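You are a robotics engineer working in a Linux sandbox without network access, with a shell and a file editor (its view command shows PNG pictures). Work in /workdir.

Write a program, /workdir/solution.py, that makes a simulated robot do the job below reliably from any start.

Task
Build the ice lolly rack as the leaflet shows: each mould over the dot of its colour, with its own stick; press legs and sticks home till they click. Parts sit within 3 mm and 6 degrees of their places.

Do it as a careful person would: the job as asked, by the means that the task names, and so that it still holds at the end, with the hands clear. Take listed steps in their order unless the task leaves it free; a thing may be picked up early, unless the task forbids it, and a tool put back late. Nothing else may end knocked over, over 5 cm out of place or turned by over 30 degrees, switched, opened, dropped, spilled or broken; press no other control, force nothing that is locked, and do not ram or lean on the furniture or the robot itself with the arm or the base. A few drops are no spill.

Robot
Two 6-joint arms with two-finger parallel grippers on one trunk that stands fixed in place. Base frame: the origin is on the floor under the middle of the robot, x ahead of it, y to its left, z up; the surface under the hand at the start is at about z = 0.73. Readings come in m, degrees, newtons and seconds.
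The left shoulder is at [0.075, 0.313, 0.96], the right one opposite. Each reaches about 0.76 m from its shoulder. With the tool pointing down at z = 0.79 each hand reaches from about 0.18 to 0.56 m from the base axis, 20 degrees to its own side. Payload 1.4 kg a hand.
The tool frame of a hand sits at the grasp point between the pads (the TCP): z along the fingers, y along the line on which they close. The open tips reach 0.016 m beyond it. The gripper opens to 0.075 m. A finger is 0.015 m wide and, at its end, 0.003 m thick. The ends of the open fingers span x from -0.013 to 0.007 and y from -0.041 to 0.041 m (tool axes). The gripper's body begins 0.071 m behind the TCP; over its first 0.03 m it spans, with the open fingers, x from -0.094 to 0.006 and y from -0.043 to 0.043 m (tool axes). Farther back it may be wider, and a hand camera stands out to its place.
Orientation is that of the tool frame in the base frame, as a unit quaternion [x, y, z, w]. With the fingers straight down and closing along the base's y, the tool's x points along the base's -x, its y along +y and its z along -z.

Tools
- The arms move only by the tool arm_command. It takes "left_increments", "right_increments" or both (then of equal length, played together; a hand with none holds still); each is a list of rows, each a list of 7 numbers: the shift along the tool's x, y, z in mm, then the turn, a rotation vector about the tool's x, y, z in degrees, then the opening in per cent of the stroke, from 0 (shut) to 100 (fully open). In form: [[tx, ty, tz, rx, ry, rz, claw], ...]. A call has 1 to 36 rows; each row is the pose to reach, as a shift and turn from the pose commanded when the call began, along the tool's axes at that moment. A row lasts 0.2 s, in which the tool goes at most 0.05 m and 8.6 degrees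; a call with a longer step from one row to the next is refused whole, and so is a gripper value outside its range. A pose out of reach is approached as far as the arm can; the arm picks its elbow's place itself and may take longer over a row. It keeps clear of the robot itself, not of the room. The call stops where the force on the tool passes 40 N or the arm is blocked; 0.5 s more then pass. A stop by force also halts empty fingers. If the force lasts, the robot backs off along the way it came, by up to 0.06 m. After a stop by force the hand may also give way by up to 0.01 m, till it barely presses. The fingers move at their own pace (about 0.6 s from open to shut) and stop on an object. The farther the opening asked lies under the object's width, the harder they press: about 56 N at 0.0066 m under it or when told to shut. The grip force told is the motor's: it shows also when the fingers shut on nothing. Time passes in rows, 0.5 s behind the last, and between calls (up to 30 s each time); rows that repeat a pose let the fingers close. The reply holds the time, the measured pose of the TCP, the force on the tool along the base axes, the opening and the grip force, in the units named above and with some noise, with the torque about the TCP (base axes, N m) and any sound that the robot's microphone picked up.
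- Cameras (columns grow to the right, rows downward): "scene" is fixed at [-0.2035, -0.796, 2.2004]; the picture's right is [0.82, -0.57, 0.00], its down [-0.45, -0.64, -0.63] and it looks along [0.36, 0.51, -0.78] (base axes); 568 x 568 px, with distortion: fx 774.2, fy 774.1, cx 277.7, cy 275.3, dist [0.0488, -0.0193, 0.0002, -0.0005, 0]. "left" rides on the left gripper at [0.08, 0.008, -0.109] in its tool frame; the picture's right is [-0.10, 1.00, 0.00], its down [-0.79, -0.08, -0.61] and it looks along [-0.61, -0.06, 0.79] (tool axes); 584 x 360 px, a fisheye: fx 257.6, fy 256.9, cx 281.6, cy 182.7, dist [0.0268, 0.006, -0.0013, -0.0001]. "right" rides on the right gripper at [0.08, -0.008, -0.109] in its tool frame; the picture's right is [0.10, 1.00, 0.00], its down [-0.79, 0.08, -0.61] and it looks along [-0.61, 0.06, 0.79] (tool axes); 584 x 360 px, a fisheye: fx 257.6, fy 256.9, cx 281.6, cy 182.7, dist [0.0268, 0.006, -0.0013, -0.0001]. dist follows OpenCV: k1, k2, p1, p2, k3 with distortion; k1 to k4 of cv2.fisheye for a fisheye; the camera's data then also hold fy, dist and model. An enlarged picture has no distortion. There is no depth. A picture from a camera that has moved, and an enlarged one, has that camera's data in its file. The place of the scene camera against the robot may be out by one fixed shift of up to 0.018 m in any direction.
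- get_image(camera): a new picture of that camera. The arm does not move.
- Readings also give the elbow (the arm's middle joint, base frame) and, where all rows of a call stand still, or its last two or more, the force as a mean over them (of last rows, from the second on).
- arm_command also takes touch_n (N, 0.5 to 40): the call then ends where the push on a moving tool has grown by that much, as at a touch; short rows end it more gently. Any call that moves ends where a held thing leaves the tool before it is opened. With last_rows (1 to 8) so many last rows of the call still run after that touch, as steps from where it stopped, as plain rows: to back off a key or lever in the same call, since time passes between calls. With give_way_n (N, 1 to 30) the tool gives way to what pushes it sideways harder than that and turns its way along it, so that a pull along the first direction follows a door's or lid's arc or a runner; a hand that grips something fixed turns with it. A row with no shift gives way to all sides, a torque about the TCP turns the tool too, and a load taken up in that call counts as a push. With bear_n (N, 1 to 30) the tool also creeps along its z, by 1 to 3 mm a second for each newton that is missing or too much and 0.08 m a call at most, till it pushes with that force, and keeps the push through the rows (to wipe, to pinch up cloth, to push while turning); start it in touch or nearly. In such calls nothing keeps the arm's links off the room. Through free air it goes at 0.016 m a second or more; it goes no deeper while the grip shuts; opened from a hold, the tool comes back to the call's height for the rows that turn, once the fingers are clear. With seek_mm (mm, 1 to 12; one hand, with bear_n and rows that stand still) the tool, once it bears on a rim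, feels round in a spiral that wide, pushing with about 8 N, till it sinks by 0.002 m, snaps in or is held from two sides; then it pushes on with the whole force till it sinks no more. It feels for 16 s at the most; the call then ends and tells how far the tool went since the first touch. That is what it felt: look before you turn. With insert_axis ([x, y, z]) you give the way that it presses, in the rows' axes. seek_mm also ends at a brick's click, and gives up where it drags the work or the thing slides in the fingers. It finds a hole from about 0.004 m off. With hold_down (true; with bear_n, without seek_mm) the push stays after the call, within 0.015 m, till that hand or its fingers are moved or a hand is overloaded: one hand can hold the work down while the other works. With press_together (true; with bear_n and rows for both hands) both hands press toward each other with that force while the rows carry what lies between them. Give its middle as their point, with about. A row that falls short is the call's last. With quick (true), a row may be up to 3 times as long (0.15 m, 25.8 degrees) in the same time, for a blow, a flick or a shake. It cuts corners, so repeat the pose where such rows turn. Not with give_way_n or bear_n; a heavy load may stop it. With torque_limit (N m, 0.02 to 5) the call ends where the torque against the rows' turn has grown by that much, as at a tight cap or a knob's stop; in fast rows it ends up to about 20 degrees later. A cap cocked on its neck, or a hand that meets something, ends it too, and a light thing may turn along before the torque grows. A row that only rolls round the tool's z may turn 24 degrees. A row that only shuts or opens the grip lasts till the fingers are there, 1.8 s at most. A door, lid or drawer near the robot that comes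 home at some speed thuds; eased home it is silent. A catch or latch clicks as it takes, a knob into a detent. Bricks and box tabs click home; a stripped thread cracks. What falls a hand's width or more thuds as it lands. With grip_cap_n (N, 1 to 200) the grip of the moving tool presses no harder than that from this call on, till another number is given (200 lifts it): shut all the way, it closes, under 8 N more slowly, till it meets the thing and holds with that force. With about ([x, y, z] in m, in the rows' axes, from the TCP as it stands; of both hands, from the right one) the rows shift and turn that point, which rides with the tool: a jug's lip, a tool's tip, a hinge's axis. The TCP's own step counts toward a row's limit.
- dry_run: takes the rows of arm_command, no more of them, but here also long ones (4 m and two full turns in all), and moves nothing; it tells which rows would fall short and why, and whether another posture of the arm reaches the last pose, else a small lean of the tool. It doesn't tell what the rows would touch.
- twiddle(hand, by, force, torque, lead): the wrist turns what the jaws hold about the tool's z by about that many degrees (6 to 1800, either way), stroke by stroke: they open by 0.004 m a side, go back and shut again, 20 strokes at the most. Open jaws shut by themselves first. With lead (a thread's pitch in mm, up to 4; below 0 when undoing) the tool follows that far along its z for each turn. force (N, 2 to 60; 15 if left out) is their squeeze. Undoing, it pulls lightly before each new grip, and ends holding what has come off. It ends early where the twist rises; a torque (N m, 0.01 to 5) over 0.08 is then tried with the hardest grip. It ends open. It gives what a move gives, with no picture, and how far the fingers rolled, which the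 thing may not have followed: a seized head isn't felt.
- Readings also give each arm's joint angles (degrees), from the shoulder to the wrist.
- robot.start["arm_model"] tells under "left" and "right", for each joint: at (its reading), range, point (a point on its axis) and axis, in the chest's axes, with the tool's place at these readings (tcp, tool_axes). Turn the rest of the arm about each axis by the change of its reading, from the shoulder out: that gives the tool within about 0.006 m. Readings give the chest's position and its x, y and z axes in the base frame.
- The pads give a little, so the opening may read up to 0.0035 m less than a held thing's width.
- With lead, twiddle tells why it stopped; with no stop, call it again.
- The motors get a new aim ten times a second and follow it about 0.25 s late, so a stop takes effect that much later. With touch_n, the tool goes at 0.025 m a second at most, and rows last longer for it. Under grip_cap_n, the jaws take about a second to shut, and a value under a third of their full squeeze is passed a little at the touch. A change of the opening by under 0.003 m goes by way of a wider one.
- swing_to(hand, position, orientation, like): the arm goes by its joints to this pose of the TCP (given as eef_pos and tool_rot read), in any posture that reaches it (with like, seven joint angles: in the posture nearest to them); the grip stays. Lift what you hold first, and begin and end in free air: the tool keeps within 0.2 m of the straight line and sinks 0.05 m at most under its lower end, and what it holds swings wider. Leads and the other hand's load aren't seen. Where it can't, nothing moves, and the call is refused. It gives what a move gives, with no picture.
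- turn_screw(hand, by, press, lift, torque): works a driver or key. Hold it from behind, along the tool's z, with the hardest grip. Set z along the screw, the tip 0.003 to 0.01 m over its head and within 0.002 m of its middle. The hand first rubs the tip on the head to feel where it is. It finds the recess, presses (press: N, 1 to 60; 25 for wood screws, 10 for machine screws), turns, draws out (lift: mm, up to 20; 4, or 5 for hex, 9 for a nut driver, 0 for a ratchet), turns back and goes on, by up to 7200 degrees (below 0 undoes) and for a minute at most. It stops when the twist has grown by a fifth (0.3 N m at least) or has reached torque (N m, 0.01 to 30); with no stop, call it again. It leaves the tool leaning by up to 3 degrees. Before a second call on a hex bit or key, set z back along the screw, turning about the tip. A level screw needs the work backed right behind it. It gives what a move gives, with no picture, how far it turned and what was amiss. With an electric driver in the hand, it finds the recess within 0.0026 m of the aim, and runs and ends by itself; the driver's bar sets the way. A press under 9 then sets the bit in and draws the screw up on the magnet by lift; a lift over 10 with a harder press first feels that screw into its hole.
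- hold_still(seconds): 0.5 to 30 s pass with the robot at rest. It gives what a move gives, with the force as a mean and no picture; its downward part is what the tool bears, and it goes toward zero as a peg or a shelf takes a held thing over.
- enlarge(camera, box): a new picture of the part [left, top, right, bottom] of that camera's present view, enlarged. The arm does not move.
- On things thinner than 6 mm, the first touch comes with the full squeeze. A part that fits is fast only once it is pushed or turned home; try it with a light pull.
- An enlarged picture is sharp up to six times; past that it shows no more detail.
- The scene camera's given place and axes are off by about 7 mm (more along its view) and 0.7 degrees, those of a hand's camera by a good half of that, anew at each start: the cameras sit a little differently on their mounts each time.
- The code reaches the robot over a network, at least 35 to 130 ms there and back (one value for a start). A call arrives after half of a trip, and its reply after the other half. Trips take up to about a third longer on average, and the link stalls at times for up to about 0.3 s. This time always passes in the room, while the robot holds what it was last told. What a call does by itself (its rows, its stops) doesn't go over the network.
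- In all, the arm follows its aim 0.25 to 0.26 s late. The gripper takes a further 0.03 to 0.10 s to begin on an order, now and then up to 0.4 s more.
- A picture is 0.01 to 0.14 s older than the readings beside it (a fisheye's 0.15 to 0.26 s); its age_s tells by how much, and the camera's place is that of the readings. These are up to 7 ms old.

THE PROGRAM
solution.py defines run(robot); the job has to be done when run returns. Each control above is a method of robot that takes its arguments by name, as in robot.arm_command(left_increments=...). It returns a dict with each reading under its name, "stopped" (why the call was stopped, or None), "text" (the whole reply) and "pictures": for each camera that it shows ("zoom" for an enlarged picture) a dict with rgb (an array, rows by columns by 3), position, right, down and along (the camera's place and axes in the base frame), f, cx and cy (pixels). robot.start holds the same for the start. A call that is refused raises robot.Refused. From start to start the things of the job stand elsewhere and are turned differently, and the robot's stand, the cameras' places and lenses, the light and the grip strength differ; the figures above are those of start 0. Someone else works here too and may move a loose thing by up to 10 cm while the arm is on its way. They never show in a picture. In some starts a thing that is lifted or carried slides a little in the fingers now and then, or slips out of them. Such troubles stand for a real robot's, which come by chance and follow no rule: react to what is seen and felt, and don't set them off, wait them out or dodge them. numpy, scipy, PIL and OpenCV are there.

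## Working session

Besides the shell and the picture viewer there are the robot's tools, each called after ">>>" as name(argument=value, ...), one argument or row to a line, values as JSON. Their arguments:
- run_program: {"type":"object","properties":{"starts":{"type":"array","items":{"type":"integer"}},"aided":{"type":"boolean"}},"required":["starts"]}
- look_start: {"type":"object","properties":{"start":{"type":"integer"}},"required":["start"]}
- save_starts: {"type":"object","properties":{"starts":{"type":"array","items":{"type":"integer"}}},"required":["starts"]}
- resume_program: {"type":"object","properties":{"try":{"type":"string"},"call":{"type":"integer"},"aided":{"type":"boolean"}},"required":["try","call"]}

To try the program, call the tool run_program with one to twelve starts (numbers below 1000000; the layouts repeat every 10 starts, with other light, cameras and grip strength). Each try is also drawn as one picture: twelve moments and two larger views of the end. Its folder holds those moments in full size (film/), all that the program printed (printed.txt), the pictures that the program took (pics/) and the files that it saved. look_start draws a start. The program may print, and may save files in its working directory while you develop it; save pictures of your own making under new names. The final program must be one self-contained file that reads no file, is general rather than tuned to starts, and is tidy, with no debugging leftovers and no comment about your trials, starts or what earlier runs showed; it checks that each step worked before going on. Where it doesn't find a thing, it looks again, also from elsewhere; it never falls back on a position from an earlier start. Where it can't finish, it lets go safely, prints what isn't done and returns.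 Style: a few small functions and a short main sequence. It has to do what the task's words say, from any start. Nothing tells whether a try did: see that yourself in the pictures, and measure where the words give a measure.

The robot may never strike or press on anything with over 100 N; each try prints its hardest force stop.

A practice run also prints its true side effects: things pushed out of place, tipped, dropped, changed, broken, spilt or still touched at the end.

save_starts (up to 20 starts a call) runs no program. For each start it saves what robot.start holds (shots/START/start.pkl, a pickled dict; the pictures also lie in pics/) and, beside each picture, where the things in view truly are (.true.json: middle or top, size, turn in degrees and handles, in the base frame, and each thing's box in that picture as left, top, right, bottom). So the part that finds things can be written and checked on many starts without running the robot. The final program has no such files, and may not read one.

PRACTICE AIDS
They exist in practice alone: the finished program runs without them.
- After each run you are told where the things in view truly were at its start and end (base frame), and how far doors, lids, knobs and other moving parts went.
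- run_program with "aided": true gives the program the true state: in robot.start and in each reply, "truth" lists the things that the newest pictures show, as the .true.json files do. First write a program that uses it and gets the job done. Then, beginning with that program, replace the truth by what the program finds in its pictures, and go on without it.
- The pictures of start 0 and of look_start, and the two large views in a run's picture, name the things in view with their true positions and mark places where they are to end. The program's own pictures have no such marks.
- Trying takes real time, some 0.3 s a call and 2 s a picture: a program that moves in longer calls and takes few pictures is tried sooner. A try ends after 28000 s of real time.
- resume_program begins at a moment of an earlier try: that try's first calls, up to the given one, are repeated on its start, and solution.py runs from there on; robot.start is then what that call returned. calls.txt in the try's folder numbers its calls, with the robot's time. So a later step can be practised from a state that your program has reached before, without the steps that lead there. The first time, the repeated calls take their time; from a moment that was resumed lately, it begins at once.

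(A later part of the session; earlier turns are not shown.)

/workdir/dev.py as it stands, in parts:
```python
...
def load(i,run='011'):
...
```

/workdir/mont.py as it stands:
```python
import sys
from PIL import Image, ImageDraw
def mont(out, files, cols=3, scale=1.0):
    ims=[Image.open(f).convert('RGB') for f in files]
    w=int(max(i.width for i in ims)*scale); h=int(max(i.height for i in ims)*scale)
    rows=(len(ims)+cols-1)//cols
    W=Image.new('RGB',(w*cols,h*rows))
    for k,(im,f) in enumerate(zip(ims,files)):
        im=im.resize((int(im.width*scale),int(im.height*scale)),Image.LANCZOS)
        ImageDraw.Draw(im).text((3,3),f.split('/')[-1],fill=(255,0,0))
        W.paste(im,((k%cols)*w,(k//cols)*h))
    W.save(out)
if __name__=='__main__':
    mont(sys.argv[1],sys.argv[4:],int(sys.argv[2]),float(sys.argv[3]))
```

```bash
cd /workdir; cat runs/018_start7/log.txt runs/018_start7/printed.txt
```

```text
#143 t207 ===== pan 
#149 t215 inspected 0.9826 [ -30.   -405.14  -16.68    1.42    1.21  175.14] 
#149 t215 try right 1.147 [  1.     0.     8.32  24.71 172.82   4.34   4.48] 
#154 t226 pre-grasp 0.992 [-0.82 -0.99  0.21 -0.21  0.63  0.03] [001]
#157 t231 gripped [ 0.09  0.77 -0.21 -0.02 -0.08  0.01] 0.0555 
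#160 t235 in hand 0.7043 [-2.55 -0.14  0.28 -2.55  1.04 -2.32] 0.0555 [002]
#160 t235 own 0.5365 pass None 
#164 t244 rack 0.9844 [-0.5   0.12 -0.12  0.01 -0.04  0.01] [003]
#167 t247 in hand 0.7018 [ 2.5  -0.47  1.58 -1.04 -1.55  0.18] 0.0555 [004]
#171 t252    over [ 1.34  1.58 17.  ] [ 1.33 -5.01  0.06] [1.8, 2.5, -2.0]  
#172 t254    feel [-0.8  -0.34 12.85] [ 1.25 -4.41 -0.01] [-0.4, -0.4, 1.7]  
#173 t256    feel [-0.81  0.21 12.86] [ 1.61 -4.8   0.11] [1.4, 2.1, 4.6]  
#174 t258    feel [-1.29 -0.78 12.93] [ 1.66 -4.69 -0.35] [1.2, 1.5, 4.7]  
#175 t260    feel [-6.12 -4.9  12.56] [ 0.79 -3.41 -0.64] [4.0, 3.7, 4.5]  
#176 t261    feel [-6.54 -4.45 12.4 ] [ 0.7  -3.43 -0.57] [-1.3, -1.3, 4.3]  
#178 t265    relaxed [-6.28 -4.19 12.58] [ 0.83 -3.4  -0.48] [0.6, -0.2, -0.3]  
#182 t269 rack 0.8423 [ 0.81 -0.2   0.23 -0.01  0.01 -0.03] [005]
#185 t272 in hand 0.7043 [-1.53 -0.09  0.53 -0.35  0.14  0.67] 0.0553 [006]
#189 t277    over [ 0.62  1.06 16.24] [ 1.04 -5.04 -0.19] [0.9, 1.1, -2.2]  
#190 t279    feel [-1.33 -0.36  8.24] [ 0.93 -4.12 -0.01] [-1.7, -1.0, -0.6]  
#191 t281    upright [-1.66 -1.11  2.7 ] [0.02 0.13 0.05] [-2.2, -0.3, -1.1]  
#192 t282    press 3 [-1.47 -0.62 -0.22] [0.09 0.16 0.12] [-2.9, -1.1, 1.4]  
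#193 t284    press 5 [-1.93 -0.09 -0.1 ] [-0.06  0.26  0.11] [0.6, 0.4, 5.5]  
#194 t286    relaxed [-1.2  -0.97  0.46] [-0.25  0.33  0.14] [-2.8, -1.3, -1.6]  
#199 t293 after 0.717 [-1.59 -2.    2.81  0.24 -1.72 -0.16] [007]
#199 t293 ===== leg 
#207 t308 inspected 0.9248 [-79.84 334.41  -1.15   0.01  -0.11  -1.03] 
#207 t308 try left 0.3848 [  0.     0.    -1.    31.   187.35   0.     0.  ] 
#211 t317 pre-grasp 0.9746 [-0.77  1.16 -0.47 -0.14 -0.41  0.92] [008]
#214 t323 gripped [-0.3  -0.52  0.16  0.04  0.14 -0.03] 0.007 
#217 t327 in hand 0.7229 [-3.61 -0.24  0.66 -1.06  5.22  0.14] 0.007 [009]
#217 t327 own 0.000602 pass None 
#220 t331 rack 0.9461 [-0.89  0.28 -0.11  0.08  0.02  0.01] [010]
#223 t334 in hand 0.557 [-1.23 -0.04  6.3  -2.51 13.4  -0.11] 0.007 [011]
#227 t340    over [-2.74 -2.25 18.19] [-8.22  5.11 -0.17] [0.3, -0.3, -0.6]  
#228 t342    feel [-6.31  2.51  8.11] [-7.13  5.76  0.01] [-2.4, 0.7, -0.8]  
#229 t344    upright [-5.53  3.98  7.82] [ 0.22  0.15 -0.12] [1.9, -0.3, 2.3]  
#230 t345    press 4 [-5.02  4.46  7.66] [0.01 0.01 0.05] [0.5, -0.2, 4.1]  
#231 t347    press 8 [-5.09  4.57  7.16] [0.01 0.02 0.07] [-0.1, 1.4, 6.6]  
#232 t349    press 12 [-5.08  4.75  6.73] [0.09 0.18 0.19] [-1.6, -0.2, 11.0]  
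#233 t350    press 17 [-5.42  4.39  6.49] [-0.16  0.1   0.03] [2.2, -1.0, 16.9]  
#234 t352    press 23 [-6.33  3.82  6.1 ] [-0.27  0.25  0.15] [0.1, 0.1, 22.8]  
#235 t354    press 30 [-10.48   5.07   2.32] [0.06 0.92 0.03] [1.3, -0.1, 28.0]  
#236 t355    relaxed [-6.31  3.89  7.48] [-0.26  0.07  0.18] [-0.4, -0.2, 2.3]  
#240 t360 rack 0.9194 [ 1.83  0.49  0.72 -0.04 -0.01  0.12] [012]
#243 t362 in hand 0.6 [ -2.98  -0.44   4.56   3.09 -18.21  -0.36] 0.007 [013]
#245 t366    over [ 1.81  2.35 18.21] [ 7.97 -4.95  0.19] [-1.0, 0.1, 0.5]  
#246 t368    feel [2.85 1.15 9.56] [ 7.87 -5.04  0.21] [-0.5, 0.6, 0.0]  
#247 t370    feel [-4.52 -3.47  3.37] [ 7.26 -4.15  0.15] [0.1, 0.8, 0.6]  
#248 t372    upright [-3.64 -2.29  3.05] [ 0.46 -0.33 -0.23] [1.5, -0.8, 0.6]  
#249 t374    press 4 [-2.36 -1.79 -0.11] [ 0.23 -0.25 -0.09] [-1.4, 0.3, 2.8]  
#250 t376    press 8 [-1.53 -1.7  -0.76] [ 0.21 -0.23 -0.03] [-1.1, -0.2, 7.6]  
#251 t377    press 12 [-2.18 -2.32 -1.26] [-0.02 -0.1  -0.06] [-1.7, -0.1, 11.8]  
#252 t379    press 17 [-2.3  -2.68 -1.27] [-0.11  0.01  0.06] [1.7, -0.2, 16.1]  
#253 t380    press 23 [-2.78 -3.   -1.62] [-0.14  0.18  0.07] [0.2, 0.3, 22.2]  
#254 t382    press 30 [-5.17 -2.96 -2.65] [-0.09  0.47  0.07] [1.6, -0.7, 29.1]  
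#255 t384    relaxed [-4.92 -2.46 -0.18] [-0.04  0.48  0.05] [0.8, -0.9, 0.6]  
#259 t389 rack 0.9451 [-3.27 -0.97 -0.55  0.1   0.06 -0.27] [014]
#262 t391 in hand 0.7759 [-0.62  0.1   6.56 -0.1   3.57  0.  ] 0.007 [015]
#263 t394    over [ 1.61 -0.79 18.83] [-7.57 -5.12  0.14] [2.5, -0.2, -0.3]  
#264 t396    feel [-0.58  1.9   8.41] [-6.94 -4.52  0.02] [-1.1, 0.3, 0.5]  
#265 t398    upright [-0.23  3.66  4.71] [ 0.2  -0.09  0.08] [-1.5, 0.7, -0.1]  
#266 t399    press 4 [-0.11  5.36 -1.85] [ 0.47  0.09 -0.15] [-0.3, 1.1, 0.4]  
#267 t401    press 8 [ 0.31  6.   -6.49] [ 0.57  0.   -0.19] [2.6, -1.4, 6.1]  
#268 t403    press 12 [ 0.63  5.85 -6.49] [ 0.2  -0.14 -0.01] [4.1, -2.5, 13.0]  
#269 t404    press 17 [-0.24  6.06 -6.94] [0.12 0.23 0.1 ] [1.9, 0.0, 16.9]  
#270 t406    press 23 [-1.3   4.87 -7.28] [-0.08  0.32  0.07] [3.8, -1.8, 21.4]  
#271 t408    press 30 [-4.78  5.17 -8.79] [0.01 0.69 0.06] [2.6, -0.4, 29.6]  
#272 t409    relaxed [-3.39  5.88 -5.41] [-0.08  0.62  0.2 ] [4.2, -2.6, -1.2]  
#276 t414 rack 0.9254 [ 1.66  1.55 -0.09 -0.01  0.05  0.31] [016]
#279 t417 in hand 0.8571 [-1.28 -0.21  6.24  0.44 -1.18 -0.24] 0.007 [017]
#281 t420    over [-0.61  1.99 19.43] [ 7.87  4.52 -0.19] [0.4, -0.9, -0.3]  
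#282 t422    feel [2.57 0.46 8.82] [ 7.76  4.33 -0.12] [-0.2, 0.2, 0.2]  
#283 t424    feel [-7.13 -3.89  3.14] [ 7.28  6.44 -0.02] [-1.3, 1.3, 0.3]  
#284 t426    upright [-8.71 -1.7   1.9 ] [ 0.76  0.32 -0.01] [-3.4, 2.0, -1.0]  
#285 t428    press 4 [-8.11  0.53 -5.71] [ 0.59 -0.13  0.03] [-2.1, 0.0, -0.5]  
#286 t430    press 8 [ -6.91   1.15 -12.53] [ 0.34 -0.04  0.11] [2.9, -1.7, 4.8]  
#287 t431    press 12 [ -7.33   1.18 -13.1 ] [0.16 0.13 0.01] [0.4, 0.5, 10.3]  
#288 t433    press 17 [ -7.8    0.87 -13.48] [-0.01  0.04  0.08] [-1.0, 0.5, 15.9]  
#289 t435    press 23 [ -9.13  -0.24 -13.74] [-0.03  0.42  0.04] [0.6, -0.5, 21.1]  
#290 t436    press 30 [-11.93   0.18 -15.34] [0.11 0.8  0.02] [1.8, 0.2, 27.5]  
#291 t438    relaxed [-11.59   0.42 -12.02] [-0.    0.75  0.13] [-2.0, 0.9, 0.9]  
Traceback (most recent call last):
  File "solution.py", line 1575, in run
    if not part.done: do(room,part)
                      ~~^^^^^^^^^^^
  File "solution.py", line 1570, in do
    arm=ready_hand(arm); put_in(arm); check(arm,part); dump(room,'done '+part.name)
                         ~~~~~~^^^^^
  File "solution.py", line 1513, in put_in
    raise Trouble(f"the {part.name} does not go into its place")
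<run_path>.Trouble: the leg does not go into its place
```

```bash
cd /workdir; ls runs | tail -3; python3 mont.py v/a.png 5 0.66 runs/018_start7/n00{2,3,4,7,8,9}.jpg runs/018_start7/n01{0,1,3,5,6,7}.jpg
```

```text
016_start7
017_start7
018_start7
```

View /workdir/v/a.png

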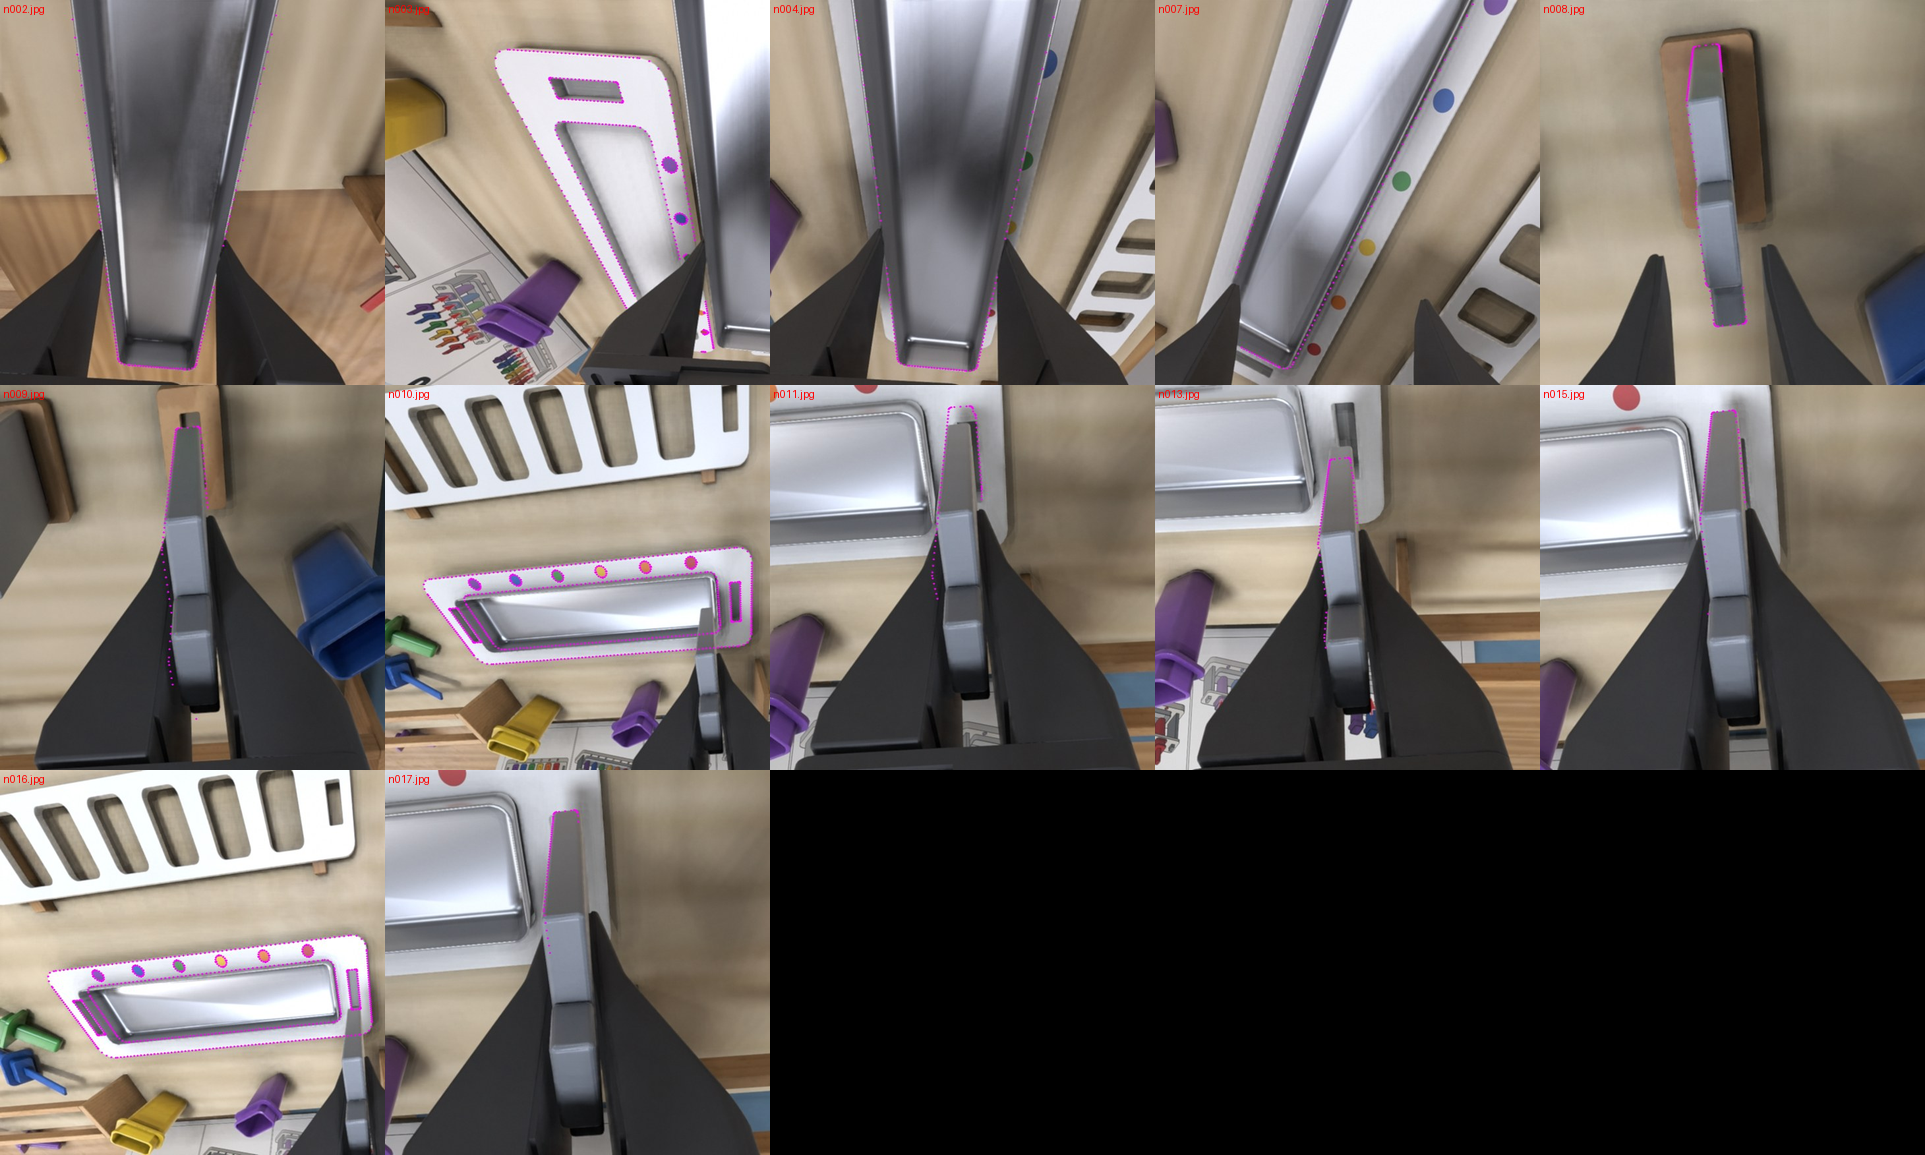

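```bash
cd /workdir; ls -l --time-style=full-iso runs/018_start7/ | awk '{print $7,$9}' | sort | cut -c1-8,19- | tr '\n' ';'; echo; ls -l --time-style=full-iso runs/01[4-7]_start7/{solution.py,calls.txt,log.txt} | awk '{print $7,$9}'| cut -c1-8,19-; tail -5 runs/018_start7/calls.txt | cut -c1-200; python3 - <<'E'
import json,glob
seen={}
for f in glob.glob('/workdir/shots/*/pics/*.true.json'):
    for t in json.load(open(f))['things']: seen.setdefault(t['name'],t)
for k,t in seen.items(): print(t)
E
```

```text
 ;00:00:00 calls.txt;00:00:00 film.png;14:37:41 solution.py;14:43:03 n001.jpg;14:43:21 n002.jpg;14:43:21 state_0160_held_pan.pkl;14:43:40 n003.jpg;14:43:48 n004.jpg;14:43:48 state_0167_above_pan.pkl;14:44:37 n005.jpg;14:44:44 n006.jpg;14:44:44 state_0185_above_pan.pkl;14:45:28 n007.jpg;14:45:28 state_0199_done_pan.pkl;14:46:07 n008.jpg;14:46:26 n009.jpg;14:46:26 state_0217_held_leg.pkl;14:46:38 n010.jpg;14:46:46 n011.jpg;14:46:46 state_0223_above_leg.pkl;14:47:45 n012.jpg;14:47:52 n013.jpg;14:47:52 state_0243_above_leg.pkl;14:48:54 n014.jpg;14:49:00 n015.jpg;14:49:00 state_0262_above_leg.pkl;14:49:52 n016.jpg;14:49:58 pics;14:49:58 n017.jpg;14:49:58 state_0279_above_leg.pkl;14:50:38 log.txt;14:50:41 printed.txt;14:50:41 replies.txt;14:51:25 film;
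00:00:00 runs/014_start7/calls.txt
13:55:50 runs/014_start7/log.txt
13:55:48 runs/014_start7/solution.py
00:00:00 runs/015_start7/calls.txt
14:11:05 runs/015_start7/log.txt
14:07:44 runs/015_start7/solution.py
00:00:00 runs/016_start7/calls.txt
14:19:40 runs/016_start7/log.txt
14:12:57 runs/016_start7/solution.py
00:00:00 runs/017_start7/calls.txt
14:26:46 runs/017_start7/log.txt
14:22:37 runs/017_start7/solution.py
288 433.0 s arm_command
289 434.6 s arm_command
290 436.3 s arm_command
291 438.1 s arm_command
292 440.7 s arm_command
{'name': 'drip pan', 'centre': [0.305, -0.334, 0.752], 'size': [0.24, 0.056, 0.023], 'yaw': 85.0, 'tilt': 0, 'foot_top_z': [0.741, 0.764], 'box': [252, 389, 339, 521]}
{'name': 'rack plate', 'centre': [0.33, 0.04, 0.756], 'size': [0.298, 0.056, 0.006], 'yaw': -90.0, 'tilt': 0, 'foot_top_z': [0.753, 0.759], 'box': [182, 258, 264, 358]}
{'name': 'lolly mould', 'centre': [0.614, 0.493, 0.775], 'size': [0.03, 0.048, 0.08], 'yaw': -7.0, 'tilt': 16, 'foot_top_z': [0.729, 0.821]}
{'name': 'rack leg', 'centre': [0.375, 0.375, 0.791], 'size': [0.008, 0.056, 0.096], 'yaw': -90.0, 'tilt': 0, 'foot_top_z': [0.743, 0.839], 'box': [170, 178, 196, 217]}
{'name': 'lolly stick', 'centre': [0.483, -0.285, 0.758], 'size': [0.028, 0.046, 0.096], 'yaw': -167.0, 'tilt': 104, 'foot_top_z': [0.732, 0.783], 'box': [354, 377, 400, 403]}
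```

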